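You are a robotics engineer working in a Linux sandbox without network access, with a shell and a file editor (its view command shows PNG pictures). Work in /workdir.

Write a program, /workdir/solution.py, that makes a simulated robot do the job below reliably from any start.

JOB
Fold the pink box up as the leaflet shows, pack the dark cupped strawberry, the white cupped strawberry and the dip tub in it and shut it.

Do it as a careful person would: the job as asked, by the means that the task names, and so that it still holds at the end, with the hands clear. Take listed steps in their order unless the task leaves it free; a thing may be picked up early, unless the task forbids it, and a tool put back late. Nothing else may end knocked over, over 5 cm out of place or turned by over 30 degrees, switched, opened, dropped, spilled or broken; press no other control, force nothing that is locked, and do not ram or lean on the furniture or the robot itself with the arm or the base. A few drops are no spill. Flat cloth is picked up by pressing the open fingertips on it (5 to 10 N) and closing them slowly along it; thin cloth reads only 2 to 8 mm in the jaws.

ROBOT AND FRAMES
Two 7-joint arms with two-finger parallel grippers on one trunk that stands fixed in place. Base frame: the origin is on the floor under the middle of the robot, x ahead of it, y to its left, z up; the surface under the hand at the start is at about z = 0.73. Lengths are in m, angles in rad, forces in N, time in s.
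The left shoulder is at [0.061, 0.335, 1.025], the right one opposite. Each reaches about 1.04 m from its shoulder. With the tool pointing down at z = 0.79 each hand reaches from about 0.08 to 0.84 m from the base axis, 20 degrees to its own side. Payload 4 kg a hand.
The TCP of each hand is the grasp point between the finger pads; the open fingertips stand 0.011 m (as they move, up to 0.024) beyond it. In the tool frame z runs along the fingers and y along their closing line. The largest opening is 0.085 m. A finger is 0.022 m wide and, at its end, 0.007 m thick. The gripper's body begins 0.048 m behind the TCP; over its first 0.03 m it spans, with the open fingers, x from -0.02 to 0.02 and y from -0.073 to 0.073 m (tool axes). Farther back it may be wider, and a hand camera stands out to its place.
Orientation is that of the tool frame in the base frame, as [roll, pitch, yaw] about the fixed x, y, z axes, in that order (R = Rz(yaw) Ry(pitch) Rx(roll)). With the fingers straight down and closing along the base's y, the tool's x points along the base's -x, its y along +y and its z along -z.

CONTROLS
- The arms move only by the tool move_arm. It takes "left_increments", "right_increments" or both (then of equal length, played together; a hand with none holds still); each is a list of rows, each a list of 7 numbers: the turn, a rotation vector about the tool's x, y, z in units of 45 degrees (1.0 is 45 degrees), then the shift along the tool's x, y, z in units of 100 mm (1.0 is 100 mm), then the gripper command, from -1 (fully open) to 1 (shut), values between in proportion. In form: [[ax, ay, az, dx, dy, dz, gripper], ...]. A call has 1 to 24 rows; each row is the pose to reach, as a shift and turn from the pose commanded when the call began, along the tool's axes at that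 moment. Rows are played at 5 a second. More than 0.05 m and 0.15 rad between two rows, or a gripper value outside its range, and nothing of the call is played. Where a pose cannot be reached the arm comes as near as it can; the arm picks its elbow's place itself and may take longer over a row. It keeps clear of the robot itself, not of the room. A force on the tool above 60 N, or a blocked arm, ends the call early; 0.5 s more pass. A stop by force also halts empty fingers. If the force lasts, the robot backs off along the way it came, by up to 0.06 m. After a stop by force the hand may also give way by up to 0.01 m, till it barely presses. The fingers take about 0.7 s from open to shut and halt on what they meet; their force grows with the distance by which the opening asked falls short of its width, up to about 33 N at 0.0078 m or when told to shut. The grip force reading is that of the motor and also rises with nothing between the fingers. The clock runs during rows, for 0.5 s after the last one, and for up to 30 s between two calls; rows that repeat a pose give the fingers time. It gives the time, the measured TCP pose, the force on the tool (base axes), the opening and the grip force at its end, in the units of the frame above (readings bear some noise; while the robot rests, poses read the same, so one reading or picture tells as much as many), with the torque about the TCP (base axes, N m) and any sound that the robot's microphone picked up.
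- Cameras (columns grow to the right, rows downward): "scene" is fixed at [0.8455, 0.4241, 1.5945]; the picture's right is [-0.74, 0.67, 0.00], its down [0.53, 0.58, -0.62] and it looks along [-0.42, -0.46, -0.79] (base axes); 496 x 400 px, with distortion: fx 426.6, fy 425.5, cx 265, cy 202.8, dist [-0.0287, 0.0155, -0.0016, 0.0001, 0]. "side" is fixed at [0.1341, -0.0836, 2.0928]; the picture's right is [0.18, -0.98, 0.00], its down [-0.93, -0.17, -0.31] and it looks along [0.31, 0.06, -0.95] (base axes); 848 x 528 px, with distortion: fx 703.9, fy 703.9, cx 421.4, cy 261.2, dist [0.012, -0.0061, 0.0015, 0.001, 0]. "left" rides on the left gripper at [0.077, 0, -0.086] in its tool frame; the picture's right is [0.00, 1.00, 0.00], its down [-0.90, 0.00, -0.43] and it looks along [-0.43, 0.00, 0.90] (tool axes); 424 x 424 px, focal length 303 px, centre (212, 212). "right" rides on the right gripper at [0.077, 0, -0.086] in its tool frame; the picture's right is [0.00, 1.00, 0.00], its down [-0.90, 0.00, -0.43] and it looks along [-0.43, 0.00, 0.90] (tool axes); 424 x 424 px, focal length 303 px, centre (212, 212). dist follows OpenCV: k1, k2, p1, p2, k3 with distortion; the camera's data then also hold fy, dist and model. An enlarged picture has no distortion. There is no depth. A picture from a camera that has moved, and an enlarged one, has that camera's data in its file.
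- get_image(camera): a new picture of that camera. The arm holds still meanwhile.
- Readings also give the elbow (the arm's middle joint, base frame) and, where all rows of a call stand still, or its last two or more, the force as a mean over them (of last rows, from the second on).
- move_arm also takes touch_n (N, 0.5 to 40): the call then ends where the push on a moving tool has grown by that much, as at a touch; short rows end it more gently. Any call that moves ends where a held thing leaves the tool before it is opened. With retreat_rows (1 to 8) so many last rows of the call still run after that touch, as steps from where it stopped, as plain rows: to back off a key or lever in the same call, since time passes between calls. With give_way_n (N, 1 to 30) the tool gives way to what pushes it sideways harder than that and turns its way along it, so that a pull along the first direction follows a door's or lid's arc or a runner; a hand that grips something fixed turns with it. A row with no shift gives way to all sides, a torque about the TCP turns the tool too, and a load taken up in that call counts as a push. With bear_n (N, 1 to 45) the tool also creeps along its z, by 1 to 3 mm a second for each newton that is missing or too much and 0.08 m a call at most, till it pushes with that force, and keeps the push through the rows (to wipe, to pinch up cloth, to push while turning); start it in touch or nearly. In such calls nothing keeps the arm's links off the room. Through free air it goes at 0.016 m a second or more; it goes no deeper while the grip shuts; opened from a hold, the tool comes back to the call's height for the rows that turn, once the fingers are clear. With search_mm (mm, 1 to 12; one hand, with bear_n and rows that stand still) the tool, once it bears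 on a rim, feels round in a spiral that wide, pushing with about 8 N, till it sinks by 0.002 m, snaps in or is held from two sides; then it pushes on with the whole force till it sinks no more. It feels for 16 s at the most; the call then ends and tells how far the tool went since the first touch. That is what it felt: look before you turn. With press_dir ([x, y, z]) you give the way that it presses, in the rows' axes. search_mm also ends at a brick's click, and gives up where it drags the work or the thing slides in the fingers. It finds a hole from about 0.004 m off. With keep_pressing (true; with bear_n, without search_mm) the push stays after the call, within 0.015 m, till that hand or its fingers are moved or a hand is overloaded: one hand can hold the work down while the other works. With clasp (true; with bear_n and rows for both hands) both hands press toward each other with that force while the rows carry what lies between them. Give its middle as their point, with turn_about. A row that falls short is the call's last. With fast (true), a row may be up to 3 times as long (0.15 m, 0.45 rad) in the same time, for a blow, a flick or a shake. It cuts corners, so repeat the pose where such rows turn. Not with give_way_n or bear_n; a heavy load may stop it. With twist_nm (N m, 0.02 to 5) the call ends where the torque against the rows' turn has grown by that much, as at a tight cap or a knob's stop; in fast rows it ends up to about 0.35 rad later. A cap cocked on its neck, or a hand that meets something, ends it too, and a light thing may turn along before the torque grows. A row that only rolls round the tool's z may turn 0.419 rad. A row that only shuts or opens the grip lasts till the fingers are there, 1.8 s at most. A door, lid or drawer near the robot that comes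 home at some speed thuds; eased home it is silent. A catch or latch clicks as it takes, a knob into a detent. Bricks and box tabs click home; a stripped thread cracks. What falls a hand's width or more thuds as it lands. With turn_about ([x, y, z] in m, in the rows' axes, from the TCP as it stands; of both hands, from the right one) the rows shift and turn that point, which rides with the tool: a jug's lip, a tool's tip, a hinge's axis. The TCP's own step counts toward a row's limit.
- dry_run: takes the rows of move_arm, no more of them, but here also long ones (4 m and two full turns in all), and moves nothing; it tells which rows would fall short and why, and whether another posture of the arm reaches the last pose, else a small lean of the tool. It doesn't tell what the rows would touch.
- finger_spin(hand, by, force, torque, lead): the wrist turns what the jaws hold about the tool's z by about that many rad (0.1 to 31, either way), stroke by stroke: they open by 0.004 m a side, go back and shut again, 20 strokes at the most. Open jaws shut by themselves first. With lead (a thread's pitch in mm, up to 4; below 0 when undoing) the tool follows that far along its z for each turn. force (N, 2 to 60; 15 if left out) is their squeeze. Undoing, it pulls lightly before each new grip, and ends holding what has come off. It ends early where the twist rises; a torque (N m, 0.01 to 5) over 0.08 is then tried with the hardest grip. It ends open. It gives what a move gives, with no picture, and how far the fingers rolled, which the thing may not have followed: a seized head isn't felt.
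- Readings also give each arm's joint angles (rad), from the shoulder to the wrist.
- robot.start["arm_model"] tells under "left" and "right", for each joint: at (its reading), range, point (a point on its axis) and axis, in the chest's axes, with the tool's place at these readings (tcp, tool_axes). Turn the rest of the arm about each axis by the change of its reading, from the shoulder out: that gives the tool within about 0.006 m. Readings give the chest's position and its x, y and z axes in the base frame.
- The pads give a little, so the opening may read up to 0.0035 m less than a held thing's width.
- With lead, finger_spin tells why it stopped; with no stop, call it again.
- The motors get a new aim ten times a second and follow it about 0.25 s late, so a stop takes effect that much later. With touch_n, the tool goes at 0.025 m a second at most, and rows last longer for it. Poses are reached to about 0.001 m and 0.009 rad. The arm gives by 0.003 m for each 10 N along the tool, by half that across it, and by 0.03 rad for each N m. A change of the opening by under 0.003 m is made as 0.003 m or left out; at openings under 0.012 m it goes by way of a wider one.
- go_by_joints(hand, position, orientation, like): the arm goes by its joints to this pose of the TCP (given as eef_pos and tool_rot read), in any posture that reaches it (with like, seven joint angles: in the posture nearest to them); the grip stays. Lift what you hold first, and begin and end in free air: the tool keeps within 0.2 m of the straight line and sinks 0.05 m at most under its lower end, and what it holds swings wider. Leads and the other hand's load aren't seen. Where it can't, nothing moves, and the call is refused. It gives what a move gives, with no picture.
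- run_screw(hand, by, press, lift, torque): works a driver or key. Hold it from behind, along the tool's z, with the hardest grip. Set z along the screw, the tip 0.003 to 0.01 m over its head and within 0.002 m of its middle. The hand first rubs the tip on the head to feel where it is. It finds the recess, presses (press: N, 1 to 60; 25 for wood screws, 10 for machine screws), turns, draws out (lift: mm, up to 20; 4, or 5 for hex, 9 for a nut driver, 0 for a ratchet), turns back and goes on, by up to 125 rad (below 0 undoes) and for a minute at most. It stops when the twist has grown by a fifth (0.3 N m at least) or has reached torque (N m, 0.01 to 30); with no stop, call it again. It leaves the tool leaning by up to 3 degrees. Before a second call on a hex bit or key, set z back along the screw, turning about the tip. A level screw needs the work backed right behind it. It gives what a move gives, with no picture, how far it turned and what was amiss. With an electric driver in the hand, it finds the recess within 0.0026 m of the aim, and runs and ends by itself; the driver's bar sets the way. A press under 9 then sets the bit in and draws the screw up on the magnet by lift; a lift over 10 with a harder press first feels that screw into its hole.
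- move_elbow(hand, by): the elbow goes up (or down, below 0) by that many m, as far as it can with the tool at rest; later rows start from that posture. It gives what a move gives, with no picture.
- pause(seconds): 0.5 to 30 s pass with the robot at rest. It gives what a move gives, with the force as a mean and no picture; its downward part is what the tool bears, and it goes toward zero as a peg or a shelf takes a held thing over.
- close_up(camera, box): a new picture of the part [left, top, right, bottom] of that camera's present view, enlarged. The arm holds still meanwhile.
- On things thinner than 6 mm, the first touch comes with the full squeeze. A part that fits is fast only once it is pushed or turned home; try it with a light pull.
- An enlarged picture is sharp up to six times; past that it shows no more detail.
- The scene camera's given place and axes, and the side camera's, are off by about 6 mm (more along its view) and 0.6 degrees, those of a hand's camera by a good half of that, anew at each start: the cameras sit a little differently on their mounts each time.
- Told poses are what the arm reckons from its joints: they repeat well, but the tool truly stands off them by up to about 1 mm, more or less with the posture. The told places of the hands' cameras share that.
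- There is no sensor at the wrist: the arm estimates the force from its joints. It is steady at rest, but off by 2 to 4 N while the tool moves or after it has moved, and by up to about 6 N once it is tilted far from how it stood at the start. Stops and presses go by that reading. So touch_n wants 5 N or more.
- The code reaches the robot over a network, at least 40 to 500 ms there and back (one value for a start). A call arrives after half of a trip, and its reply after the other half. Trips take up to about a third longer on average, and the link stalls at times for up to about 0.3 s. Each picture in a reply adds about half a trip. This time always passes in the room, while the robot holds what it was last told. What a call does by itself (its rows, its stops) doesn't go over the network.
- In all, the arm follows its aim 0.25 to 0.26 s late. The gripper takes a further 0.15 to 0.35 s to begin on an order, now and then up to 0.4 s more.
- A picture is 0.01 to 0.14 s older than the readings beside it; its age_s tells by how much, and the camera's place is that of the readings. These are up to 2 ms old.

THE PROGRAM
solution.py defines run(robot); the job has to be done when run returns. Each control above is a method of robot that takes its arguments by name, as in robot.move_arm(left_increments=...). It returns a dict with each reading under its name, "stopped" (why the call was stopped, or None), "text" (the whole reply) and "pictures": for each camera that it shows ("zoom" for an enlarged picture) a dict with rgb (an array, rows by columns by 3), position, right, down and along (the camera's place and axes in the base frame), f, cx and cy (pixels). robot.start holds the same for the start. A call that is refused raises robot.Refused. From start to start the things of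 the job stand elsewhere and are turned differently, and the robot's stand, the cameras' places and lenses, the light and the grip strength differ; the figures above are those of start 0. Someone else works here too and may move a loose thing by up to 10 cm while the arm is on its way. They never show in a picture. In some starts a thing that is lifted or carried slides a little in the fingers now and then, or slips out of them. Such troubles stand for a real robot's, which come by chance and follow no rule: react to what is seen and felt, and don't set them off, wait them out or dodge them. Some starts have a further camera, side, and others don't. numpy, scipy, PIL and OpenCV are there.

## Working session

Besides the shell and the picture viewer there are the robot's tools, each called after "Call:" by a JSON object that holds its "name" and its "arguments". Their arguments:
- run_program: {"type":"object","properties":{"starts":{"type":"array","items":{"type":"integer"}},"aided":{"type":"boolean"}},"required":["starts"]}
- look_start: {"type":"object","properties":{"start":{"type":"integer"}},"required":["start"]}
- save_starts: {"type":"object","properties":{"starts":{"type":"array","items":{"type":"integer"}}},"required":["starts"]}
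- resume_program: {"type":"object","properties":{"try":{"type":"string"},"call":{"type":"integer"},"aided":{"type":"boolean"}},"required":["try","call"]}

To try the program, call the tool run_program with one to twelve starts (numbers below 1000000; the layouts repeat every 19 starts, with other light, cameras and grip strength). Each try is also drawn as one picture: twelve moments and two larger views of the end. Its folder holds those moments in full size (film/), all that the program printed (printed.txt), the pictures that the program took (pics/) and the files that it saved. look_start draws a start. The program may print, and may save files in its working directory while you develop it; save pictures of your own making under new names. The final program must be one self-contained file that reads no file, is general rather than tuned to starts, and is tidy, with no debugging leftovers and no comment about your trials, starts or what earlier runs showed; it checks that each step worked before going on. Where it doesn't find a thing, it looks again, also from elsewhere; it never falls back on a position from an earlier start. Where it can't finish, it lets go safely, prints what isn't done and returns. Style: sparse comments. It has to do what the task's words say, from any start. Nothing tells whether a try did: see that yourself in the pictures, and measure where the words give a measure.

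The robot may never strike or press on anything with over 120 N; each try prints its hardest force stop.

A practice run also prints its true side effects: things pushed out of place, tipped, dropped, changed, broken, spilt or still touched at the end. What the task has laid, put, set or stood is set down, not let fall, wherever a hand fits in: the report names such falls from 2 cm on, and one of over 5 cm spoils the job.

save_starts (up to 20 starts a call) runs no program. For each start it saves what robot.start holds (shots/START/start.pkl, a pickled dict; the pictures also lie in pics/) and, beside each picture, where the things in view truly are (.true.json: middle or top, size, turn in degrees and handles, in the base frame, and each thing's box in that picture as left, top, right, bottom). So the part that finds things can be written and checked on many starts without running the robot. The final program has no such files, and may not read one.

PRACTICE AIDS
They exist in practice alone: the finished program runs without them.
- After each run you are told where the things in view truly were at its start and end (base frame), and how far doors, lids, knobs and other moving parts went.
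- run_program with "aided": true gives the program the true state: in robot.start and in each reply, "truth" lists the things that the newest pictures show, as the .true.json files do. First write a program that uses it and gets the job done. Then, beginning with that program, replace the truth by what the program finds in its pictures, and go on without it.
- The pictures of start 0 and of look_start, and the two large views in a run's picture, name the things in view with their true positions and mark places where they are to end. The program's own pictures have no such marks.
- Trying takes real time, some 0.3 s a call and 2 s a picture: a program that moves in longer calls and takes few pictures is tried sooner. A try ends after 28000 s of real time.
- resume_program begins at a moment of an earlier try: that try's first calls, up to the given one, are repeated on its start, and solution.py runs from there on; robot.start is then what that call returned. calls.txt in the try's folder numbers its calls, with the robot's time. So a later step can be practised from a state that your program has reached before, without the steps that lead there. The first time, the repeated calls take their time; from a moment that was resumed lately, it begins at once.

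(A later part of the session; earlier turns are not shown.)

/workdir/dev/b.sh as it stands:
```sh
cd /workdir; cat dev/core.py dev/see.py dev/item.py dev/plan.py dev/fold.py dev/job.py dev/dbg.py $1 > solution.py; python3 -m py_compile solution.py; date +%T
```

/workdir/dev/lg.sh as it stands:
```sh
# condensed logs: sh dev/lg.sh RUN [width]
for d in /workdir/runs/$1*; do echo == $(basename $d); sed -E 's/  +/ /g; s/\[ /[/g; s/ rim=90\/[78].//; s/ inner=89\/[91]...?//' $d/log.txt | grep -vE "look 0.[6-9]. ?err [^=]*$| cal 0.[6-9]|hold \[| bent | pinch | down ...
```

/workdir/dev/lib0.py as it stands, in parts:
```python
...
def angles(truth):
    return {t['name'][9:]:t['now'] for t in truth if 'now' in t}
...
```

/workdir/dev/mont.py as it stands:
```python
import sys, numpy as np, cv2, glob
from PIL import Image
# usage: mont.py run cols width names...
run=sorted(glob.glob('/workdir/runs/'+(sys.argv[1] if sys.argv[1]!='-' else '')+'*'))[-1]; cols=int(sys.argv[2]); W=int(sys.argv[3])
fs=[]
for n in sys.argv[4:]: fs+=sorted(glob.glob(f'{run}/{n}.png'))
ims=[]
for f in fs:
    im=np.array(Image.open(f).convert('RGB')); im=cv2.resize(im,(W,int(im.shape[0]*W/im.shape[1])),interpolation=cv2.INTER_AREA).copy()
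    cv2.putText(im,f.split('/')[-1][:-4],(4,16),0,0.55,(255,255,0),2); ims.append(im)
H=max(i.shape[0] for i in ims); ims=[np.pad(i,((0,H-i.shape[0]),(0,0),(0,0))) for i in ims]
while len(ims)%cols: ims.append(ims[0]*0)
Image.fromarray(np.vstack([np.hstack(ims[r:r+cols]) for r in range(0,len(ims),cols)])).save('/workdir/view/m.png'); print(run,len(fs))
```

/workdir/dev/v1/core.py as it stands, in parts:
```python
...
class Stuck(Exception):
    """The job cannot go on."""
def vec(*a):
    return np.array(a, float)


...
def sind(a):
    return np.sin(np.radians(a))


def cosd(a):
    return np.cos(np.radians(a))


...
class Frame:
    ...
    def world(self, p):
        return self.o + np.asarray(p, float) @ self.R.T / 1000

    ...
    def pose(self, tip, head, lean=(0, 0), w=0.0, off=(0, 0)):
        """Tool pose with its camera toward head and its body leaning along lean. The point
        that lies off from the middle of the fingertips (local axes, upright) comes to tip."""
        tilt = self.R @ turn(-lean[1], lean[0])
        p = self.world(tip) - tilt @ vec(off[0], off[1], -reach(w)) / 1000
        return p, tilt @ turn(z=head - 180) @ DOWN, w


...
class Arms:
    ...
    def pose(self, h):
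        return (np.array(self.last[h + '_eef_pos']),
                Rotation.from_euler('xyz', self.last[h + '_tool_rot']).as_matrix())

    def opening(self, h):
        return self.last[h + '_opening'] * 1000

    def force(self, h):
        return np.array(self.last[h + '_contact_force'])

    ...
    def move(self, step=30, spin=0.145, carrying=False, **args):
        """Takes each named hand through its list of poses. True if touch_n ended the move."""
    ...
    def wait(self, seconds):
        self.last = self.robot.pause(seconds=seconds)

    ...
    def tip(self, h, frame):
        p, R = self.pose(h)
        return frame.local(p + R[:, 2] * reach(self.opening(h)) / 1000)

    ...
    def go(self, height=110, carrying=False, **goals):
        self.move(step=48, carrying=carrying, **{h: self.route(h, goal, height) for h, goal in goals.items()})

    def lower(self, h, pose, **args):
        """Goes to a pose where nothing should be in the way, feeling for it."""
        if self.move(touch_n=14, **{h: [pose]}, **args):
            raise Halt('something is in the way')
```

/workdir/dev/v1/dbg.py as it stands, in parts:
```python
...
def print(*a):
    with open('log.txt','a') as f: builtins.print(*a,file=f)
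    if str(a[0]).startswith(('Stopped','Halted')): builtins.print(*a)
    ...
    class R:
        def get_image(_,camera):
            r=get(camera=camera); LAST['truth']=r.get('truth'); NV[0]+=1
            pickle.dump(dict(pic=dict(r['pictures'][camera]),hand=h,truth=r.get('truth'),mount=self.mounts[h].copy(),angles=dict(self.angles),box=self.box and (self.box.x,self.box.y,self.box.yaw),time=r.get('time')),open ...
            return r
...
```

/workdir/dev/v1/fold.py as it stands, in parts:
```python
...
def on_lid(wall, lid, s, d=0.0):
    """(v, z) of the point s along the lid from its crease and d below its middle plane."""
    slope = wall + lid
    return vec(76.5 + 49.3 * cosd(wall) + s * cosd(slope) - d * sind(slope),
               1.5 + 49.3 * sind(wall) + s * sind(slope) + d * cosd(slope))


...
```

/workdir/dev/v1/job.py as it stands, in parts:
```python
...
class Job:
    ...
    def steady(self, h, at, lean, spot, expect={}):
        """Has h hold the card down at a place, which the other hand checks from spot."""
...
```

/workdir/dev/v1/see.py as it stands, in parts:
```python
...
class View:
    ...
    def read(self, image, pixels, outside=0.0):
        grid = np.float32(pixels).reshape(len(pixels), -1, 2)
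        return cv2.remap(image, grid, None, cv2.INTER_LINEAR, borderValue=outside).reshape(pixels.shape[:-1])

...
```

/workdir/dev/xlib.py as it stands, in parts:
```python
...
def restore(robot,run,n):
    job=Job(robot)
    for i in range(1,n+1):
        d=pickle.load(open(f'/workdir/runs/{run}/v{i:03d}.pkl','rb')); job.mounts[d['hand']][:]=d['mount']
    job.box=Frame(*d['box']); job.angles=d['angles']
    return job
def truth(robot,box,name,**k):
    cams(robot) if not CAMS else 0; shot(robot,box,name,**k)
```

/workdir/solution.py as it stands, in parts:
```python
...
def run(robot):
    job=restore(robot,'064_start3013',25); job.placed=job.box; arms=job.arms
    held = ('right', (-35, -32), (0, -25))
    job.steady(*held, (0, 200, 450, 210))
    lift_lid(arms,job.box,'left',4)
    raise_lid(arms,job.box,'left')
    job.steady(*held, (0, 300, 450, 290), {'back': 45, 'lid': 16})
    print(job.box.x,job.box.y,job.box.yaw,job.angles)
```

```bash
cd /workdir; sh dev/lg.sh 069
```

```text
== 069_start3013
 lift 4.0 [1.4 3.9 0.8]
 l4 scene [0.5 -1.8 -0. ] lf=0 ls=92 lid=2 rlw=0 llw=0 rs=92 bw=2
 lift 8 [0.5 4.1 0.6]
 l8 scene [0.5 -1.7 -0.1] lf=1 ls=92 lid=5 rlw=0 llw=0 rs=92 bw=4
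 lift 14 [0.4 4.7 0.9]
 l14 scene [0.5 -1.7 -0.1] lf=2 ls=92 lid=8 rlw=0 llw=0 rs=92 bw=7
 lift 20 [-0.5 2.8 1.4]
 l20 scene [0.5 -1.9 0.1] lf=2 ls=92 lid=12 rs=92 rlw=0 llw=0 bw=10
 lift 30 [1. 3.1 1.2]
 l30 scene [0.5 -1.9 0.1] lf=3 ls=92 lid=19 rs=92 llw=0 rlw=0 bw=13
 lift 40 [0.2 -1.3 1. ]
 l40 scene [0.5 -2.1 0.1] ls=92 rs=92 bw=0 lid=4 lf=1 rlw=0
 l99 scene [0.5 -2.1 0.1] ls=92 lf=1 lid=4 rs=92 bw=0 rlw=0
 r1 scene [0.8 -2.1 0.2] ls=92 rs=92 bw=0 lid=3 llw=0 rlw=0
 r2 scene [0.8 -2.1 0.2] ls=92 rs=92 bw=0 lid=3 llw=0 rlw=0
437 v3 look 0.78 back=-0/0 lid=4/3
0.5118079416224596 0.10684240173785896 -2.330669109476256 {'left side': np.float64(91.78857167252706), 'left b
```

```bash
cd /workdir
cat > dev/x.py <<'E'
def T(arms, box, name, h='left'):
    print('   ', name, box.R.T @ arms.force(h), round(arms.opening(h), 1), (arms.pose(h)[0] - arms.aim[h][0]) * 1000, np.array(arms.last[h + '_joint angles']))
    truth(arms.robot, box, name, at=(0, 130, 100), size=0.2)


def on_flap(box, u, wall, lid, flap, r, w):
    return box.pose((u, *on_lid(wall, lid, 143.2 + r * cosd(flap), r * sind(flap))), 360, (0, 90 - wall - lid - flap), w)


def raise_lid(arms, box, h, push):
    length, low = 232.5, -1.3

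    def pad(r, a, z=low, lean=4.5, overlap=0.0, w=75.0):
        return box.pose((0, 76.5 + r * cosd(a) - overlap * sind(lean), z + r * sind(a) - overlap * cosd(lean)), 360, (0, lean), w, (0, w / 2))

    arms.go(**{h: pad(length + 5, 0, 50)})
    arms.lower(h, pad(length + 5, 0, 6))
    arms.move(step=5, **{h: [pad(length + 4, 0, low + 0.6), pad(length + 1, 0)] + [pad(length - 4, 0)] * 2})
    edge = arms.tip(h, box)[1] - 76.5 + 37.5
    print('   edge', round(edge, 1), box.R.T @ arms.force(h), arms.tip(h, box))
    arms.move(step=10, **{h: [pad(edge - push, a) for a in (0, 1, 2, 3, 4, 6, 8)]})
    T(arms, box, 'a1')
    arms.move(step=10, **{h: [pad(edge - push + t * (push - 2), 8 + 6 * t, low + 2.8 * t, 4.5 + 40 * t, 4 * t) for t in np.linspace(0, 1, 8)]})
    T(arms, box, 'a2')
    arms.move(step=10, **{h: [pad(edge - 2, 14 + 8 * t, 1.5, 44.5 + 15 * t, 4 + 18 * t, 75 - 35 * t) for t in np.linspace(0, 1, 8)]})
    T(arms, box, 'a3')
    arms.move(step=6, **{h: [on_flap(box, 0, 13, 17, 0, 18, 20)] * 2})
    arms.move(**{h: [on_flap(box, 0, 13, 17, 0, 18, 0)]* 3})
    T(arms, box, 'a4')
    arms.move(step=16, **{h: [on_flap(box, 0, a, min(22, a + 4), 0, 18, 0) for a in np.linspace(13, 90, 20)]})
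    arms.wait(3); T(arms, box, 'a5')
    arms.move(step=16, **{h: [on_flap(box, 0, 90 - 35 * t, 22 + 18 * t, 0, 18, 0) for t in np.linspace(0, 1, 8)]})
    arms.wait(3); T(arms, box, 'a6')
    arms.move(step=16, **{h: [on_flap(box, 0, 55 - 10 * t, 40 - 22 * t, 0, 18, 0) for t in np.linspace(0, 1, 8)]})
    arms.move(**{h: [on_flap(box, 0, 45, 18, 0, 18, 30)]})
    arms.move(step=15, **{h: [on_flap(box, 0, 45, 18, 0, 65, 30)]})
    T(arms, box, 'a7')


def fold_wing(arms, box, h, su, wall, lid):
    def at(a, s, w):
        return box.pose((su * 87, *on_lid(wall, lid, s)), 360 - su * a, (0, 90 - wall - lid), w, vec(-su * cosd(a), sind(a)) * 27)

    arms.go(240, **{h: at(0, 200, 44)})
    arms.move(step=15, **{h: [at(0, 106, 44)] * 2})
    arms.move(**{h: [at(0, 106, 0)] * 3})
    T(arms, box, f'w{su}_1')
    arms.move(**{h: [at(a, 106, 0) for a in np.linspace(0, 102, 18)]})
    T(arms, box, f'w{su}_2')
    arms.move(**{h: [at(a, 106, 0) for a in np.linspace(102, 50, 8)]})
    arms.move(**{h: [at(50, 106, 20)]})
    arms.move(step=15, **{h: [at(50, 200, 20)]})
    T(arms, box, f'w{su}_3')


def fold_flap(arms, box, h, wall, lid):
    def at(a, r, w, back=0.0):
        return on_flap(box, 45, wall + (8 - wall) * back, lid + (10 - lid) * back, a, r, w)

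    arms.go(240, **{h: at(0, 65, 44)})
    arms.move(step=15, **{h: [at(0, 16, 44)] * 2})
    arms.move(**{h: [at(0, 16, 0)] * 3})
    T(arms, box, 'f1')
    arms.move(step=16, **{h: [at(a, 16, 0, min(1, a / 110)) for a in np.linspace(0, 138, 24)]})
    arms.wait(4); T(arms, box, 'f2')
    arms.move(step=16, **{h: [at(138 - 54 * t, 16, 0, 1 - t) for t in np.linspace(0, 1, 12)]})
    T(arms, box, 'f3')
    arms.move(**{h: [at(84, 16, 20)]})
    arms.move(step=15, **{h: [at(84, 60, 20)]})
    T(arms, box, 'f4')


def run(robot):
    job=restore(robot,'064_start3013',25); job.placed=job.box; arms=job.arms
    held = ('right', (-35, -25), (-8, -27))
    job.steady(*held, (0, 200, 450, 210))
    raise_lid(arms,job.box,'left',4)
    job.steady(*held, (0, 300, 450, 290), {'back': 45, 'lid': 16})
    print(job.box.x,job.box.y,job.box.yaw)
    for su in (1,-1):
        fold_wing(arms,job.box,'left',su,job.angles['back'],job.angles['lid'])
    job.steady(*held, (0, 300, 450, 290), {'back': 45, 'lid': 16, 'left wing': 48, 'right wing': 48})
    fold_flap(arms,job.box,'left',job.angles['back'],job.angles['lid'])
    job.steady(*held, (0, 300, 450, 290), {'back': 45, 'lid': 16, 'flap': 85})
E
sh dev/b.sh "dev/xlib.py dev/x.py"
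```

```text
05:57:12
```

Call:
{"name": "resume_program", "arguments": {"try": "064_start3013", "call": 144, "aided": true}}

```text
start 3013: the program crashed; ended at 440 s after 38 calls; force stops 1, the hardest at 60 N; side effects: berry box is still touched; berry box left side is still touched; picture: runs/070_start3013/film.png
truly, at the start (base frame, m): pink box middle [0.513, 0.109, 0.731], turned -2.0 degrees; dark cupped strawberry middle [0.663, -0.223, 0.752], turned -4.0 degrees; pink box inside top [0.513, 0.111, 0.733], turned -2.0 degrees; white cupped strawberry middle [0.593, -0.218, 0.752], turned -4.0 degrees; dip tub middle [0.523, -0.213, 0.749], turned -94.0 degrees; pink box back wall middle [0.516, 0.21, 0.731], turned to -0.0 degrees (shut 90.0, open 0.0); pink box lid middle [0.52, 0.306, 0.731], turned to 0.0 degrees (shut 90.0, open 0.0); pink box left back ear middle [0.4, 0.214, 0.731], turned to 0.0 degrees (shut 90.0, open 0.0); pink box right back ear middle [0.632, 0.205, 0.731], turned to 0.0 degrees (shut 90.0, open 0.0); pink box left lid wing middle [0.414, 0.313, 0.731], turned to 0.0 degrees (shut 90.0, open 0.0); pink box left side middle [0.396, 0.113, 0.731], turned to 0.0 degrees (shut 90.0, open 0.0); pink box right lid wing middle [0.625, 0.305, 0.731], turned to 0.0 degrees (shut 90.0, open 0.0); pink box right side middle [0.629, 0.105, 0.731], turned to 0.0 degrees (shut 90.0, open 0.0); pink box lid flap middle [0.523, 0.398, 0.731], turned to 0.0 degrees (shut 90.0, open 0.0); pink box front wall middle [0.509, 0.008, 0.731], turned to -0.0 degrees (shut 90.0, open 0.0); pink box left front ear middle [0.393, 0.011, 0.731], turned to -0.0 degrees (shut 90.0, open 0.0)
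truly, at the end (base frame, m): pink box middle [0.513, 0.105, 0.731], turned -3.0 degrees; dark cupped strawberry middle [0.663, -0.223, 0.752], turned -4.0 degrees; pink box inside top [0.513, 0.106, 0.733], turned -3.0 degrees; white cupped strawberry middle [0.593, -0.218, 0.752], turned -4.0 degrees; dip tub middle [0.523, -0.213, 0.749], turned -94.0 degrees; pink box inner wall middle [0.51, 0.035, 0.756], turned to 90.3 degrees (shut 90.0, open 0.0); pink box front wall middle [0.509, 0.028, 0.756], turned to 89.4 degrees (shut 90.0, open 0.0); pink box wall top middle [0.509, 0.031, 0.781], turned to 88.9 degrees (shut 90.0, open 0.0); pink box left side middle [0.422, 0.109, 0.756], turned to 91.5 degrees (shut 90.0, open 0.0); pink box left back ear middle [0.453, 0.18, 0.755], turned to 90.7 degrees (shut 90.0, open 0.0); pink box lid flap middle [0.527, 0.392, 0.742], turned to 12.7 degrees (shut 90.0, open 0.0); pink box right side middle [0.604, 0.1, 0.756], turned to 91.5 degrees (shut 90.0, open 0.0); pink box back wall middle [0.518, 0.206, 0.731], turned to 0.0 degrees (shut 90.0, open 0.0); pink box right back ear middle [0.58, 0.175, 0.755], turned to 90.3 degrees (shut 90.0, open 0.0); pink box right lid wing middle [0.628, 0.3, 0.734], turned to 0.0 degrees (shut 90.0, open 0.0); pink box lid middle [0.522, 0.302, 0.734], turned to 2.1 degrees (shut 90.0, open 0.0)
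truly, parts that move: pink box back wall turns from 90 (shut) to 0 (open) degrees: -0 at the start, -0 to 6.3 on the way, 0 at the end; pink box lid turns from 90 (shut) to 0 (open) degrees: 0 at the start, -0.3 to 8.5 on the way, 2.1 at the end; pink box left back ear turns from 90 (shut) to 0 (open) degrees: 0 at the start, 0 to 90.8 on the way, 90.7 at the end; pink box right back ear turns from 90 (shut) to 0 (open) degrees: 0 at the start, 0 to 90.3 on the way, 90.3 at the end; pink box left lid wing turns from 90 (shut) to 0 (open) degrees: 0 at the start, 0 to 0 on the way, 0 at the end; pink box left side turns from 90 (shut) to 0 (open) degrees: 0 at the start, 0 to 91.5 on the way, 91.5 at the end; pink box right lid wing turns from 90 (shut) to 0 (open) degrees: 0 at the start, 0 to 0 on the way, 0 at the end; pink box right side turns from 90 (shut) to 0 (open) degrees: 0 at the start, 0 to 91.5 on the way, 91.5 at the end
Traceback (most recent call last):
  File "solution.py", line 1203, in run
    fold_wing(arms,job.box,'left',su,job.angles['back'],job.angles['lid'])
    ~~~~~~~~~^^^^^^^^^^^^^^^^^^^^^^^^^^^^^^^^^^^^^^^^^^^^^^^^^^^^^^^^^^^^^
  File "solution.py", line 1166, in fold_wing
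    arms.go(240, **{h: at(0, 200, 44)})
    ~~~~~~~^^^^^^^^^^^^^^^^^^^^^^^^^^^^
  File "solution.py", line 1096, in go_
    _go(self,*a,**k)
    ~~~^^^^^^^^^^^^^
  File "solution.py", line 188, in go
    self.move(step=48, carrying=carrying, **{h: self.route(h, goal, height) for h, goal in goals.items()})
    ~~~~~~~~~^^^^^^^^^^^^^^^^^^^^^^^^^^^^^^^^^^^^^^^^^^^^^^^^^^^^^^^^^^^^^^^^^^^^^^^^^^^^^^^^^^^^^^^^^^^^^
  File "solution.py", line 153, in move
    raise Halt(why)
<run_path>.Halt: stopped in row 24 (left hand): the force on the tool passed its limit at 60 N (the readings are from after the stop); the commanded pose is now the measured one
```

```bash
cd /workdir; sh dev/lg.sh 070 170
```

```text
== 070_start3013
 a1 [-0.3 4.3 0.9] 75.9 [0.7 3.3 -0.7] [-0.1 0.7 0.1 1.8 -0.2 0.7 0.4]
 a1 scene [0.4 -1.7 -0.1] lf=1 ls=92 lid=5 llw=0 rlw=0 rs=92 bw=4
 a2 [0.6 6.3 1.1] 76.4 [0.6 3. 0.8] [-0.7 1. -0.3 1.5 -0.5 1.2 0.8]
 a2 scene [0.4 -1.7 -0.1] lf=1 ls=92 lid=8 rs=92 bw=6 llw=0
 a3 [-0.7 -0.2 2.4] 39.5 [0.3 -0.4 -0.2] [-0.8 1.1 -0.3 1.3 -0.5 1.4 0.8]
 a3 scene [0.7 -3.1 -0.4] ls=92 lf=13 lid=2 rs=92 bw=0 llw=0
 a4 [-0.4 -0.8 1.5] 0.0 [-0.4 -0.1 -0.1] [-0.8 1.1 -0.3 1.3 -0.5 1.4 0.9]
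 a4 scene [0.7 -3.1 -0.4] ls=92 lf=13 rs=92 lid=2 bw=0 llw=0
 a5 [1.1 -0.9 0.2] 0.0 [0.8 -0.7 -1.1] [0.6 0.7 0. 1.3 0.3 1.4 -0.7]
 a5 scene [0.9 -3.1 -0.4] ls=92 rs=92 bw=0 lid=2 llw=0 rlw=0
 a6 [-1. -1.9 1.1] 0.0 [1. -0.7 -1. ] [0.3 0.5 -0.1 1.5 0.1 1.2 -0.4]
 a6 scene [0.9 -3.1 -0.4] ls=92 rs=92 bw=0 lid=2 llw=0 rlw=0
 a7 [0.7 -0.8 0.9] 29.9 [0.3 0.2 -1.1] [-0.4 0.5 -0.2 1.5 -0.4 1.2 0.4]
 a7 scene [0.9 -3.1 -0.4] ls=92 rs=92 bw=0 lid=2 lf=13 llw=0
431 v3 look 0.75 back=-3/0 lid=8/2
0.5122993219618798 0.1048486505427781 -2.6762219899816477
 >> 437.6 stopped in row 24 (left hand): the force on the tool passed its limit at 60 N (the readings are from after the
```

```bash
cd /workdir; python3 - <<'E'
s=open('dev/x.py').read()
s=s.replace("[pad(edge - push + t * (push - 2), 8 + 6 * t, low + 2.8 * t, 4.5 + 40 * t, 4 * t) for t in np.linspace(0, 1, 8)]","[pad(edge - push, 8 + 10 * t, low, 4.5 + 60 * t) for t in np.linspace(0, 1, 10)]")
s=s.replace("[pad(edge - 2, 14 + 8 * t, 1.5, 44.5 + 15 * t, 4 + 18 * t, 75 - 35 * t) for t in np.linspace(0, 1, 8)]","[pad(edge - push - 18 * t, 18 + 4 * t, low, 64.5, 0, 75 - 35 * t) for t in np.linspace(0, 1, 8)]")
s=s.replace("    T(arms, box, 'a4')\n","    T(arms, box, 'a4')\n    if arms.opening(h) < 0.3: raise Stuck('empty')\n")
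s=s.replace("(-35, -25), (-8, -27)","(-35, -32), (0, -25)")
open('dev/x.py','w').write(s)
E
sh dev/b.sh "dev/xlib.py dev/x.py"
```

```text
06:00:22
```

Call:
{"name": "resume_program", "arguments": {"try": "064_start3013", "call": 144, "aided": true}}

```text
start 3013: the program crashed; ended at 407 s after 25 calls; force stops 0; side effects: berry box is still touched; picture: runs/071_start3013/film.png
truly, at the start (base frame, m): pink box middle [0.513, 0.109, 0.731], turned -2.0 degrees; dark cupped strawberry middle [0.663, -0.223, 0.752], turned -4.0 degrees; pink box inside top [0.513, 0.111, 0.733], turned -2.0 degrees; white cupped strawberry middle [0.593, -0.218, 0.752], turned -4.0 degrees; dip tub middle [0.523, -0.213, 0.749], turned -94.0 degrees; pink box back wall middle [0.516, 0.21, 0.731], turned to -0.0 degrees (shut 90.0, open 0.0); pink box lid middle [0.52, 0.306, 0.731], turned to 0.0 degrees (shut 90.0, open 0.0); pink box left back ear middle [0.4, 0.214, 0.731], turned to 0.0 degrees (shut 90.0, open 0.0); pink box right back ear middle [0.632, 0.205, 0.731], turned to 0.0 degrees (shut 90.0, open 0.0); pink box left lid wing middle [0.414, 0.313, 0.731], turned to 0.0 degrees (shut 90.0, open 0.0); pink box left side middle [0.396, 0.113, 0.731], turned to 0.0 degrees (shut 90.0, open 0.0); pink box right lid wing middle [0.625, 0.305, 0.731], turned to 0.0 degrees (shut 90.0, open 0.0); pink box right side middle [0.629, 0.105, 0.731], turned to 0.0 degrees (shut 90.0, open 0.0); pink box lid flap middle [0.523, 0.398, 0.731], turned to 0.0 degrees (shut 90.0, open 0.0); pink box front wall middle [0.509, 0.008, 0.731], turned to -0.0 degrees (shut 90.0, open 0.0); pink box left front ear middle [0.393, 0.011, 0.731], turned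 to -0.0 degrees (shut 90.0, open 0.0)
truly, at the end (base frame, m): pink box middle [0.513, 0.104, 0.731], turned -3.0 degrees; dark cupped strawberry middle [0.663, -0.223, 0.752], turned -4.0 degrees; pink box inside top [0.513, 0.106, 0.733], turned -3.0 degrees; white cupped strawberry middle [0.593, -0.218, 0.752], turned -4.0 degrees; dip tub middle [0.523, -0.213, 0.749], turned -94.0 degrees; pink box inner wall middle [0.51, 0.035, 0.756], turned to 90.3 degrees (shut 90.0, open 0.0); pink box front wall middle [0.509, 0.028, 0.756], turned to 89.4 degrees (shut 90.0, open 0.0); pink box wall top middle [0.51, 0.031, 0.781], turned to 88.9 degrees (shut 90.0, open 0.0); pink box left side middle [0.422, 0.108, 0.756], turned to 91.5 degrees (shut 90.0, open 0.0); pink box lid flap middle [0.526, 0.392, 0.748], turned to 1.1 degrees (shut 90.0, open 0.0); pink box left back ear middle [0.453, 0.18, 0.755], turned to 90.7 degrees (shut 90.0, open 0.0); pink box lid middle [0.522, 0.301, 0.739], turned to 5.7 degrees (shut 90.0, open 0.0); pink box right side middle [0.604, 0.1, 0.756], turned to 91.5 degrees (shut 90.0, open 0.0); pink box back wall middle [0.518, 0.205, 0.731], turned to 0.0 degrees (shut 90.0, open 0.0); pink box right back ear middle [0.58, 0.174, 0.755], turned to 90.2 degrees (shut 90.0, open 0.0); pink box left lid wing middle [0.417, 0.309, 0.739], turned to 0.0 degrees (shut 90.0, open 0.0)
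truly, parts that move: pink box back wall turns from 90 (shut) to 0 (open) degrees: -0 at the start, -0 to 11.1 on the way, 0 at the end; pink box lid turns from 90 (shut) to 0 (open) degrees: 0 at the start, -0.3 to 21.2 on the way, 5.7 at the end; pink box left back ear turns from 90 (shut) to 0 (open) degrees: 0 at the start, 0 to 90.8 on the way, 90.7 at the end; pink box right back ear turns from 90 (shut) to 0 (open) degrees: 0 at the start, 0 to 90.3 on the way, 90.2 at the end; pink box left lid wing turns from 90 (shut) to 0 (open) degrees: 0 at the start, 0 to 0 on the way, 0 at the end; pink box left side turns from 90 (shut) to 0 (open) degrees: 0 at the start, 0 to 91.5 on the way, 91.5 at the end; pink box right lid wing turns from 90 (shut) to 0 (open) degrees: 0 at the start, 0 to 0 on the way, 0 at the end; pink box right side turns from 90 (shut) to 0 (open) degrees: 0 at the start, 0 to 91.5 on the way, 91.5 at the end
Traceback (most recent call last):
  File "solution.py", line 1200, in run
    raise_lid(arms,job.box,'left',4)
    ~~~~~~~~~^^^^^^^^^^^^^^^^^^^^^^^
  File "solution.py", line 1152, in raise_lid
    if arms.opening(h) < 0.3: raise Stuck('empty')
                              ^^^^^^^^^^^^^^^^^^^^
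<run_path>.Stuck: empty
```

```bash
cd /workdir; sh dev/lg.sh 071 170
```

```text
== 071_start3013
 a1 [0.4 4.6 0.9] 75.9 [0.8 3.6 -0.4] [-0.1 0.7 0.1 1.8 -0.2 0.7 0.4]
 a1 scene [0.7 -1.5 0.1] lf=1 ls=92 lid=5 rlw=0 llw=0 rs=92 bw=4
 a2 [-1.5 4.6 2.5] 75.9 [0.2 3.3 0.8] [-0.8 1.2 -0.3 1.3 -0.6 1.5 0.9]
 a2 scene [0.7 -1.7 0.3] lf=2 ls=92 lid=11 rs=92 bw=8 llw=0
 a3 [0.5 4.3 3.6] 44.7 [0.6 2. 1.1] [-0.8 1.2 -0.3 1.3 -0.6 1.5 0.9]
 a3 scene [0.8 -2.1 0.1] lf=4 ls=92 lid=19 rs=92 bw=11 llw=0
 >> 402.9 stopped in row 1 (left hand): the held thing left the tool; the commanded pose is now the measured one
 a4 [1.6 1.5 1. ] 0.0 [0.1 0.8 -0.8] [-0.8 1.1 -0.3 1.3 -0.5 1.4 0.9]
 a4 scene [0.8 -2.9 -0.3] ls=92 lf=1 lid=6 rs=92 bw=0 llw=0
```

```bash
cd /workdir; python3 dev/mont.py 071 2 700 'a?_scene'; cat runs/071*/calls.txt | tail -22 | cut -c1-150
```

```text
/workdir/runs/071_start3013 4
148 369.1 s move_arm
149 371.2 s move_arm
150 372.9 s move_arm
151 374.1 s move_arm
152 375.8 s move_arm
153 376.1 s get_image
154 380.2 s move_arm
155 382.8 s move_arm
156 384.7 s move_arm
157 387.0 s move_arm
158 387.4 s get_image
159 387.9 s get_image
160 388.5 s close_up
161 391.6 s move_arm
162 391.9 s close_up
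163 395.8 s move_arm
164 396.1 s close_up
165 397.7 s move_arm
166 402.9 s move_arm
167 404.5 s move_arm
168 406.1 s move_arm
169 406.4 s close_up
```

View /workdir/view/m.png

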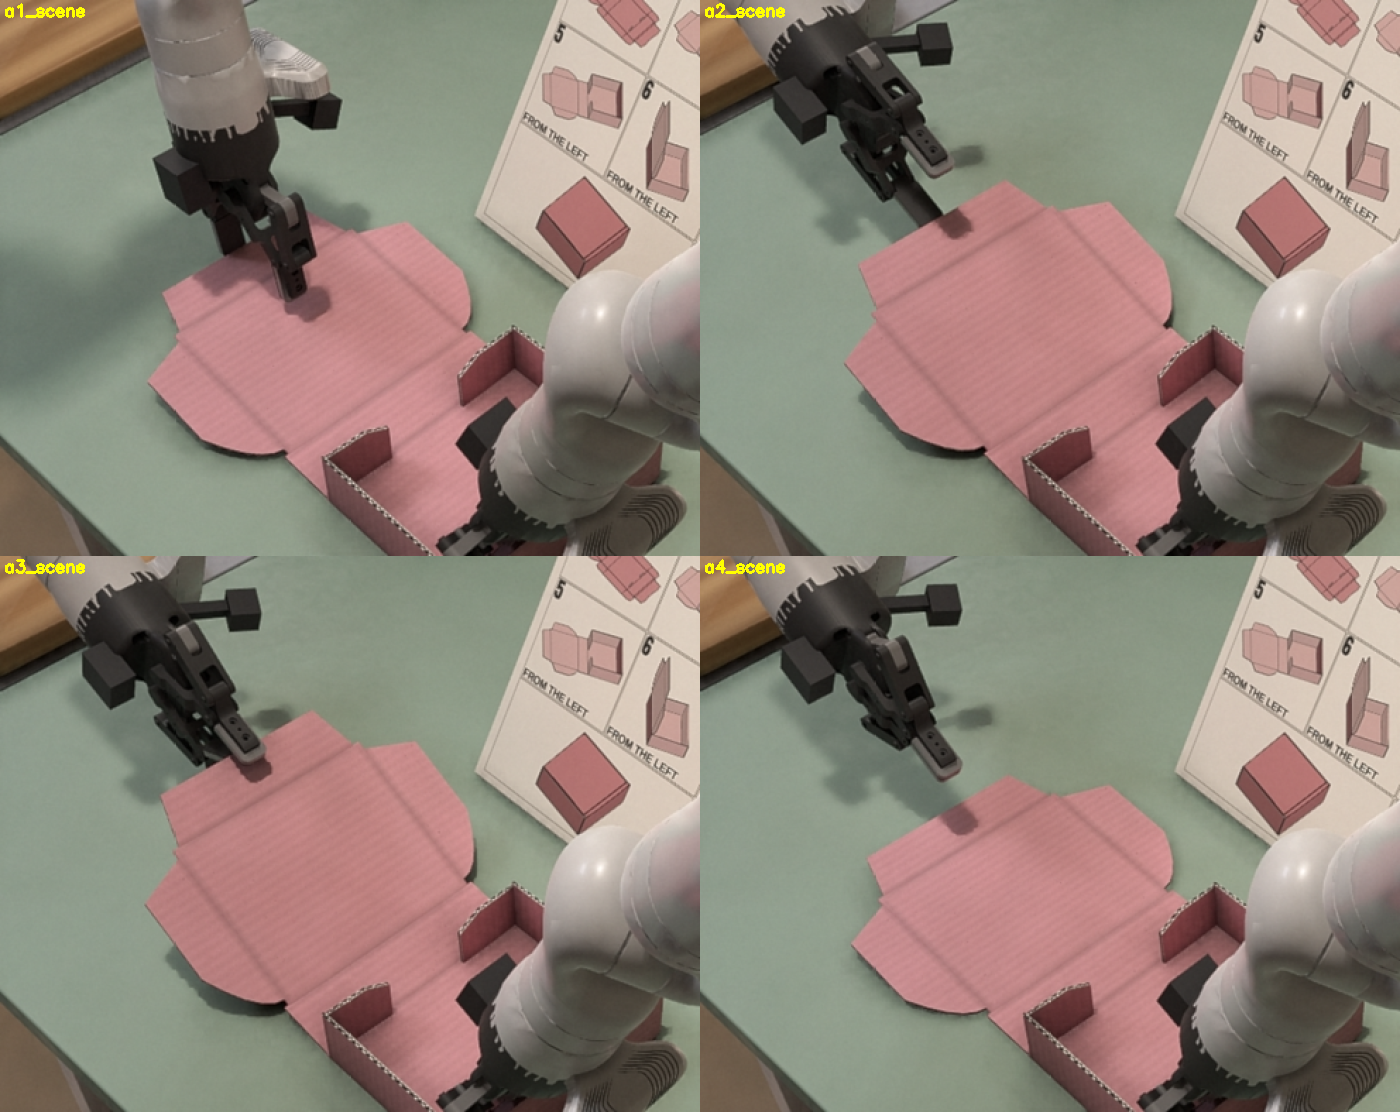

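```bash
cd /workdir; python3 - <<'E'
s=open('dev/x.py').read()
a=s.index("    arms.move(step=10, **{h: [pad(edge - push, a) for a in (0, 1, 2")
b=s.index("    arms.move(step=6, **{h: [on_flap(box, 0, 13, 17, 0, 18, 20)]")
s=s[:a]+'''    arms.move(step=10, **{h: [pad(edge - push - max(0, a - 16) / 6, a) for a in np.r_[0:4, 4:33:2]]})
    T(arms, box, 'a0')
    arms.move(step=14, **{h: [pad(edge - push - 2 + (32 - a) / 2, a) for a in range(28, 7, -4)] + [pad(edge + 10, 0, 16, 45, 0, 60)]})
    T(arms, box, 'a1')
    arms.move(step=6, **{h: [pad(edge + 6, 0, 6, 45, 0, 60)] * 2 + [pad(edge - 10, 0, 6, 45, 0, 60)]})
    T(arms, box, 'a2')
    arms.move(step=10, **{h: [pad(edge - 10 - 12 * t * t, 22 * t, 6 - 7 * t, 45 + 17 * t, 0, 60 - 20 * t) for t in np.linspace(0, 1, 14)]})
    T(arms, box, 'a3')
'''+s[b:]
s=s.replace("if arms.opening(h) < 0.3: raise Stuck('empty')","if robot_lid(arms) < 12: raise Stuck('empty')")
s=s.replace("def on_flap","def robot_lid(arms):\n    return [t['now'] for t in arms.robot.get_image(camera='scene')['truth'] if t['name']=='pink box lid'][0]\n\n\ndef on_flap")
open('dev/x.py','w').write(s)
E
sh dev/b.sh "dev/xlib.py dev/x.py"
```

```text
06:03:06
```

Call:
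{"name": "resume_program", "arguments": {"try": "064_start3013", "call": 144, "aided": true}}

```text
start 3013: the program ran to its end; ended at 521 s after 76 calls; force stops 0; side effects: berry box is still touched; berry box inner is still touched; picture: runs/072_start3013/film.png
truly, at the start (base frame, m): pink box middle [0.513, 0.109, 0.731], turned -2.0 degrees; dark cupped strawberry middle [0.663, -0.223, 0.752], turned -4.0 degrees; pink box inside top [0.513, 0.111, 0.733], turned -2.0 degrees; white cupped strawberry middle [0.593, -0.218, 0.752], turned -4.0 degrees; dip tub middle [0.523, -0.213, 0.749], turned -94.0 degrees; pink box back wall middle [0.516, 0.21, 0.731], turned to -0.0 degrees (shut 90.0, open 0.0); pink box lid middle [0.52, 0.306, 0.731], turned to 0.0 degrees (shut 90.0, open 0.0); pink box left back ear middle [0.4, 0.214, 0.731], turned to 0.0 degrees (shut 90.0, open 0.0); pink box right back ear middle [0.632, 0.205, 0.731], turned to 0.0 degrees (shut 90.0, open 0.0); pink box left lid wing middle [0.414, 0.313, 0.731], turned to 0.0 degrees (shut 90.0, open 0.0); pink box left side middle [0.396, 0.113, 0.731], turned to 0.0 degrees (shut 90.0, open 0.0); pink box right lid wing middle [0.625, 0.305, 0.731], turned to 0.0 degrees (shut 90.0, open 0.0); pink box right side middle [0.629, 0.105, 0.731], turned to 0.0 degrees (shut 90.0, open 0.0); pink box lid flap middle [0.523, 0.398, 0.731], turned to 0.0 degrees (shut 90.0, open 0.0); pink box front wall middle [0.509, 0.008, 0.731], turned to -0.0 degrees (shut 90.0, open 0.0); pink box left front ear middle [0.393, 0.011, 0.731], turned to -0.0 degrees (shut 90.0, open 0.0)
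truly, at the end (base frame, m): pink box middle [0.513, 0.105, 0.731], turned -2.0 degrees; dark cupped strawberry middle [0.663, -0.223, 0.752], turned -4.0 degrees; pink box inside top [0.513, 0.107, 0.733], turned -2.0 degrees; white cupped strawberry middle [0.593, -0.218, 0.752], turned -4.0 degrees; dip tub middle [0.523, -0.213, 0.749], turned -94.0 degrees; pink box inner wall middle [0.511, 0.036, 0.756], turned to 90.3 degrees (shut 90.0, open 0.0); pink box front wall middle [0.51, 0.029, 0.756], turned to 89.4 degrees (shut 90.0, open 0.0); pink box wall top middle [0.511, 0.032, 0.781], turned to 88.9 degrees (shut 90.0, open 0.0); pink box left side middle [0.422, 0.109, 0.756], turned to 91.4 degrees (shut 90.0, open 0.0); pink box left back ear middle [0.453, 0.181, 0.755], turned to 90.6 degrees (shut 90.0, open 0.0); pink box right side middle [0.604, 0.102, 0.756], turned to 91.4 degrees (shut 90.0, open 0.0); pink box back wall middle [0.517, 0.205, 0.74], turned to 19.1 degrees (shut 90.0, open 0.0); pink box right back ear middle [0.579, 0.176, 0.755], turned to 90.2 degrees (shut 90.0, open 0.0); pink box lid flap middle [0.522, 0.332, 0.852], turned to 80.2 degrees (shut 90.0, open 0.0); pink box lid middle [0.52, 0.285, 0.791], turned to 18.5 degrees (shut 90.0, open 0.0); pink box left lid wing middle [0.421, 0.282, 0.804], turned to 50.1 degrees (shut 90.0, open 0.0)
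truly, parts that move: pink box back wall turns from 90 (shut) to 0 (open) degrees: -0 at the start, -0 to 82.8 on the way, 19.1 at the end; pink box lid turns from 90 (shut) to 0 (open) degrees: 0 at the start, -0.3 to 41.5 on the way, 18.5 at the end; pink box left back ear turns from 90 (shut) to 0 (open) degrees: 0 at the start, 0 to 90.8 on the way, 90.6 at the end; pink box right back ear turns from 90 (shut) to 0 (open) degrees: 0 at the start, 0 to 90.3 on the way, 90.2 at the end; pink box left lid wing turns from 90 (shut) to 0 (open) degrees: 0 at the start, 0 to 102 on the way, 50.1 at the end; pink box left side turns from 90 (shut) to 0 (open) degrees: 0 at the start, 0 to 91.5 on the way, 91.4 at the end; pink box right lid wing turns from 90 (shut) to 0 (open) degrees: 0 at the start, -0.1 to 101.5 on the way, 49.7 at the end; pink box right side turns from 90 (shut) to 0 (open) degrees: 0 at the start, 0 to 91.5 on the way, 91.4 at the end
```

```bash
cd /workdir; sh dev/lg.sh 072 170
```

```text
== 072_start3013
 a0 [-1.1 3. 2.5] 75.9 [0.5 2.9 0.4] [-0. 0.6 0.1 1.7 -0.2 0.9 0.2]
 a0 scene [0.5 -1.6 0.1] lf=4 ls=92 lid=26 rs=92 rlw=0 llw=0 bw=10
 a1 [1.3 -0.8 1.4] 60.1 [-0.1 0.3 -0.4] [-0.7 1.1 -0.3 1.4 -0.4 1.2 0.8]
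 a1 scene [0.5 -1.7 0.1] lf=1 ls=92 lid=5 rs=92 bw=0 llw=0
 a2 [0.1 -0.3 2.2] 60.1 [0.2 0. -0.8] [-0.7 1.1 -0.3 1.4 -0.5 1.1 0.8]
 a2 scene [0.5 -1.7 0.1] lf=1 ls=92 lid=5 rs=92 rlw=0 llw=0 bw=0
 a3 [-0.6 0.6 -0.5] 40.3 [0.3 0.2 -1.2] [-0.8 1.1 -0.4 1.3 -0.5 1.4 0.8]
 a3 scene [0.7 -1.6 0.1] lf=1 ls=92 lid=18 rs=92 bw=8 rlw=0 llw=0
 a4 [-0.5 0.7 1.4] 2.9 [0.6 0.1 -1.2] [-0.8 1.1 -0.3 1.3 -0.5 1.4 0.8]
 a4 scene [0.7 -1.8 0.3] lf=-0 ls=92 lid=20 rs=92 bw=10 rlw=0
 a5 [0.7 -0.4 1.1] 2.9 [0.8 -0.5 0.2] [0.6 0.7 -0. 1.3 0.3 1.4 -0.7]
 a5 scene [0.5 -1.8 0.3] lf=-1 ls=92 lid=31 bw=83 rs=92 llw=0
 a6 [1.2 -1.2 5.5] 2.9 [0.6 -0.5 1.3] [0.3 0.5 -0.1 1.5 0.1 1.2 -0.4]
 a6 scene [0.5 -2. 0.3] lf=0 ls=92 lid=42 rs=92 bw=53 rlw=0
 a7 [0. -1. 2.6] 29.9 [0.4 0.3 -0.5] [-0.4 0.5 -0.2 1.5 -0.4 1.2 0.4]
 a7 scene [0.7 -2. 0.3] ls=92 lf=-1 rs=92 bw=40 lid=20 rlw=0
440 v3 look 0.71 back=41/40 lid=19/20
0.5126585374431702 0.10651673783855975 -2.224623863131361
 w1_1 [-0.6 -1.1 1.3] 2.9 [0.4 0.1 -0.5] [-0.3 0.9 -0.3 1.2 -0.3 1.2 0.3]
 w1_1 scene [0.4 -1.1 0. ] rlw=-0 ls=92 lf=-1 lid=20 rs=92 bw=40
 w1_2 [0.3 -0.2 2.1] 3.1 [0.4 0.2 -1.1] [-0.5 0.9 -0.7 1.4 0. 1.1 1.8]
 w1_2 scene [0.4 -1.1 0. ] rlw=101 ls=92 lf=-1 lid=21 rs=91 bw=38
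 w1_3 [0.3 -0.5 0.3] 20.0 [0.3 0.7 -0.9] [-0.5 0.8 -0.5 1.1 -0.2 1.4 1.1]
 w1_3 scene [0.6 -1.1 0. ] ls=91 lf=-1 rs=91 bw=39 rlw=50 lid=20
 w-1_1 [-0.3 0.9 1.5] 2.9 [0.9 0.3 -1.1] [-0.6 0.5 -0.4 2. -0.5 0.8 0.6]
 w-1_1 scene [0.6 -1.1 0. ] llw=0 ls=91 lf=-1 lid=20 rs=91 bw=39
 w-1_2 [-1.7 0.1 0.9] 3.1 [0.6 -0.1 -1.1] [-0.2 0.5 0.1 2. -0.7 1. -1. ]
 w-1_2 scene [0.6 -1.1 0. ] llw=102 ls=91 lf=-1 lid=21 rs=91 bw=39
 w-1_3 [-0.1 0.4 0.6] 20.0 [0.5 0.8 -0.6] [-0.5 0.3 -0.1 1.9 -0.5 1.2 -0.2]
 w-1_3 scene [0.6 -1.1 0. ] ls=91 lf=-1 rs=91 bw=39 llw=50 lid=20
485 v4 look 0.76 back=40/39 lid=19/20 lw=49/50 rw=49/nan
 f1 [0.8 -0.4 0.9] 3.1 [0.2 -0.4 -0.9] [-0.5 0.7 -0.4 1.4 -0.3 1.2 0.4]
 f1 scene [0.5 -0.2 -0.2] lf=0 ls=91 lid=20 rlw=50 rs=91 bw=39
 f2 [-1.4 -5. -0.2] 3.1 [0.6 -1.1 -0.3] [0.7 1.2 0.4 1.3 0.6 1.3 -0.8]
 f2 scene [0.5 -0.2 -0.2] lf=137 lid=12 rlw=50 ls=91 rs=91 bw=7 llw=50
 f3 [-2.4 -1.2 0.4] 3.1 [0.5 0.7 -1. ] [0.7 0.9 0.3 1.3 0.6 1.4 -0.7]
 f3 scene [0.5 -0.2 -0.2] lf=84 ls=91 rlw=50 lid=19 rs=91 bw=40
 f4 [-0.5 -0.7 -0.4] 20.0 [0.4 -0.2 -0.4] [0.8 0.9 0.3 1.2 0.5 1.6 -0.6]
 f4 scene [0.5 -0.2 -0.2] ls=91 rs=91 lf=80 bw=19 rlw=50 lid=18
520 v5 look 0.79 back=20/19 lid=17/18 flap=110/80
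```

```bash
cd /workdir
cp dev/x.py dev/x_order.py; tail -2 runs/072*/calls.txt; grep -n "^0.5" runs/072*/log.txt
python3 - <<'E'
s=open('dev/x.py').read()
a=s.index("def run(robot)")
s=s[:a]+'''def push_lid(arms, box, h, wall, lid):
    def behind(wall, lid, lean):
        m = min(lean, 90 - wall - lid)
        v, z = on_lid(wall, lid, 143.2, -1.5) - 22 * vec(sind(m), cosd(m))
        return box.pose((0, v, max(z, 4 + 22 * sind(lean))), 90, (0, lean), off=(0, -11))

    arms.go(220, **{h: box.pose((0, 285, 60), 90, (0, 30), off=(0, -11))})
    arms.move(step=14, **{h: [behind(a, 16, np.interp(a, (10, 50, 90), (35, 20, 10))) for a in range(14, 55, 4)]})
    T(arms, box, 'p1')
    arms.move(step=14, **{h: [behind(a, 16, np.interp(a, (10, 50, 90), (35, 20, 10))) for a in range(54, 91, 4)]})
    T(arms, box, 'p2')
    arms.move(step=12, **{h: [behind(90, a, 10) for a in range(16, 37, 4)]})
    arms.wait(4)
    T(arms, box, 'p3')
    way = [behind(90 - a, 36 - a / 2, 10) for a in range(8, 49, 8)]
    arms.move(step=20, **{h: way + [box.pose((0, 250, 200), 90, (0, 10))] * 2})
    T(arms, box, 'p4')


def run(robot):
    job=restore(robot,'072_start3013',5); job.placed=job.box; arms=job.arms
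    job.angles['flap']=80
    held = ('right', (-35, -32), (0, -25))
    p,R,w=arms.aim['right']; arms.pressing['right']=(p,R,0.); arms.aim['right']=(p-(0,0,0.02),R,0.); job.held_at=job.box.world((-35,-32,0))
    push_lid(arms,job.box,'left',19,18)
    job.steady(*held, (0, 300, 450, 290), {'back': 45, 'lid': 16, 'flap': 85})
'''
open('dev/x.py','w').write(s)
E
sh dev/b.sh "dev/xlib.py dev/x.py"
```

```text
219 520.1 s move_arm
220 520.5 s get_image
22:0.5126585374431702 0.10651673783855975 -2.224623863131361
06:10:10
```

Call:
{"name": "resume_program", "arguments": {"try": "072_start3013", "call": 220, "aided": true}}

```text
start 3013: the program ran to its end; ended at 548 s after 14 calls; force stops 0; side effects: berry box is still touched; berry box inner is still touched; picture: runs/073_start3013/film.png
truly, at the start (base frame, m): pink box middle [0.513, 0.109, 0.731], turned -2.0 degrees; dark cupped strawberry middle [0.663, -0.223, 0.752], turned -4.0 degrees; pink box inside top [0.513, 0.111, 0.733], turned -2.0 degrees; white cupped strawberry middle [0.593, -0.218, 0.752], turned -4.0 degrees; dip tub middle [0.523, -0.213, 0.749], turned -94.0 degrees; pink box back wall middle [0.516, 0.21, 0.731], turned to -0.0 degrees (shut 90.0, open 0.0); pink box lid middle [0.52, 0.306, 0.731], turned to 0.0 degrees (shut 90.0, open 0.0); pink box left back ear middle [0.4, 0.214, 0.731], turned to 0.0 degrees (shut 90.0, open 0.0); pink box right back ear middle [0.632, 0.205, 0.731], turned to 0.0 degrees (shut 90.0, open 0.0); pink box left lid wing middle [0.414, 0.313, 0.731], turned to 0.0 degrees (shut 90.0, open 0.0); pink box left side middle [0.396, 0.113, 0.731], turned to 0.0 degrees (shut 90.0, open 0.0); pink box right lid wing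 middle [0.625, 0.305, 0.731], turned to 0.0 degrees (shut 90.0, open 0.0); pink box right side middle [0.629, 0.105, 0.731], turned to 0.0 degrees (shut 90.0, open 0.0); pink box lid flap middle [0.523, 0.398, 0.731], turned to 0.0 degrees (shut 90.0, open 0.0); pink box front wall middle [0.509, 0.008, 0.731], turned to -0.0 degrees (shut 90.0, open 0.0); pink box left front ear middle [0.393, 0.011, 0.731], turned to -0.0 degrees (shut 90.0, open 0.0)
truly, at the end (base frame, m): pink box middle [0.513, 0.105, 0.731], turned -2.0 degrees; dark cupped strawberry middle [0.663, -0.223, 0.752], turned -4.0 degrees; pink box inside top [0.513, 0.107, 0.733], turned -2.0 degrees; white cupped strawberry middle [0.593, -0.218, 0.752], turned -4.0 degrees; dip tub middle [0.523, -0.213, 0.749], turned -94.0 degrees; pink box inner wall middle [0.511, 0.036, 0.757], turned to 90.3 degrees (shut 90.0, open 0.0); pink box front wall middle [0.51, 0.028, 0.756], turned to 89.4 degrees (shut 90.0, open 0.0); pink box wall top middle [0.511, 0.032, 0.781], turned to 88.8 degrees (shut 90.0, open 0.0); pink box left side middle [0.423, 0.109, 0.756], turned to 91.4 degrees (shut 90.0, open 0.0); pink box left back ear middle [0.453, 0.18, 0.755], turned to 90.6 degrees (shut 90.0, open 0.0); pink box right side middle [0.604, 0.102, 0.756], turned to 91.4 degrees (shut 90.0, open 0.0); pink box back wall middle [0.517, 0.2, 0.748], turned to 43.3 degrees (shut 90.0, open 0.0); pink box right back ear middle [0.579, 0.176, 0.755], turned to 90.2 degrees (shut 90.0, open 0.0); pink box lid flap middle [0.519, 0.265, 0.905], turned to 80.0 degrees (shut 90.0, open 0.0); pink box left lid wing middle [0.419, 0.241, 0.838], turned to 50.0 degrees (shut 90.0, open 0.0); pink box lid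 middle [0.519, 0.249, 0.829], turned to 20.3 degrees (shut 90.0, open 0.0)
truly, parts that move: pink box back wall turns from 90 (shut) to 0 (open) degrees: -0 at the start, -0 to 87.5 on the way, 43.3 at the end; pink box lid turns from 90 (shut) to 0 (open) degrees: 0 at the start, -0.3 to 41.5 on the way, 20.3 at the end; pink box left back ear turns from 90 (shut) to 0 (open) degrees: 0 at the start, 0 to 90.8 on the way, 90.6 at the end; pink box right back ear turns from 90 (shut) to 0 (open) degrees: 0 at the start, 0 to 90.3 on the way, 90.2 at the end; pink box left lid wing turns from 90 (shut) to 0 (open) degrees: 0 at the start, 0 to 102 on the way, 50 at the end; pink box left side turns from 90 (shut) to 0 (open) degrees: 0 at the start, 0 to 91.5 on the way, 91.4 at the end; pink box right lid wing turns from 90 (shut) to 0 (open) degrees: 0 at the start, -0.1 to 101.5 on the way, 49.6 at the end; pink box right side turns from 90 (shut) to 0 (open) degrees: 0 at the start, 0 to 91.5 on the way, 91.4 at the end
```

```bash
cd /workdir; sh dev/lg.sh 073 170; python3 dev/mont.py 072 3 500 'a[25]_scene' 'w1_2_scene' 'w-1_2_scene' 'f[24]_scene'
```

```text
== 073_start3013
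 p1 [0.8 0.1 1.1] 0.0 [-0.3 0.2 0.7] [0.1 0.6 0.4 1.7 -0.6 1.1 -1. ]
 p1 scene [0.5 -0.2 -0.2] lf=80 ls=91 lid=26 llw=50 rlw=50 rs=91 bw=46
 p2 [-0. 0.4 1.1] 0.0 [-0.2 0.3 0.6] [0.5 0.5 0.4 1.6 -0.4 1. -1.4]
 p2 scene [0.5 -0.2 -0.2] lf=80 ls=91 lid=36 llw=50 rlw=50 bw=75 rs=91
 p3 [0.2 1.1 1.1] 0.0 [-0.5 0.4 0.9] [0.6 0.6 0.4 1.6 -0.5 1. -1.5]
 p3 scene [0.5 -0.2 -0.2] lf=80 lid=39 ls=91 llw=50 rlw=50 bw=88 rs=91
 p4 [-0.6 -1. 2.2] 0.0 [-0.1 0.6 0.4] [0.1 0.5 0.5 1.6 -0.4 1.2 -1.1]
 p4 scene [0.7 -0.2 -0. ] ls=91 lf=80 rs=91 bw=43 lid=20 llw=50
547 v1 look 0.78 back=45/43 lid=18/20 flap=81/80
/workdir/runs/072_start3013 6
```

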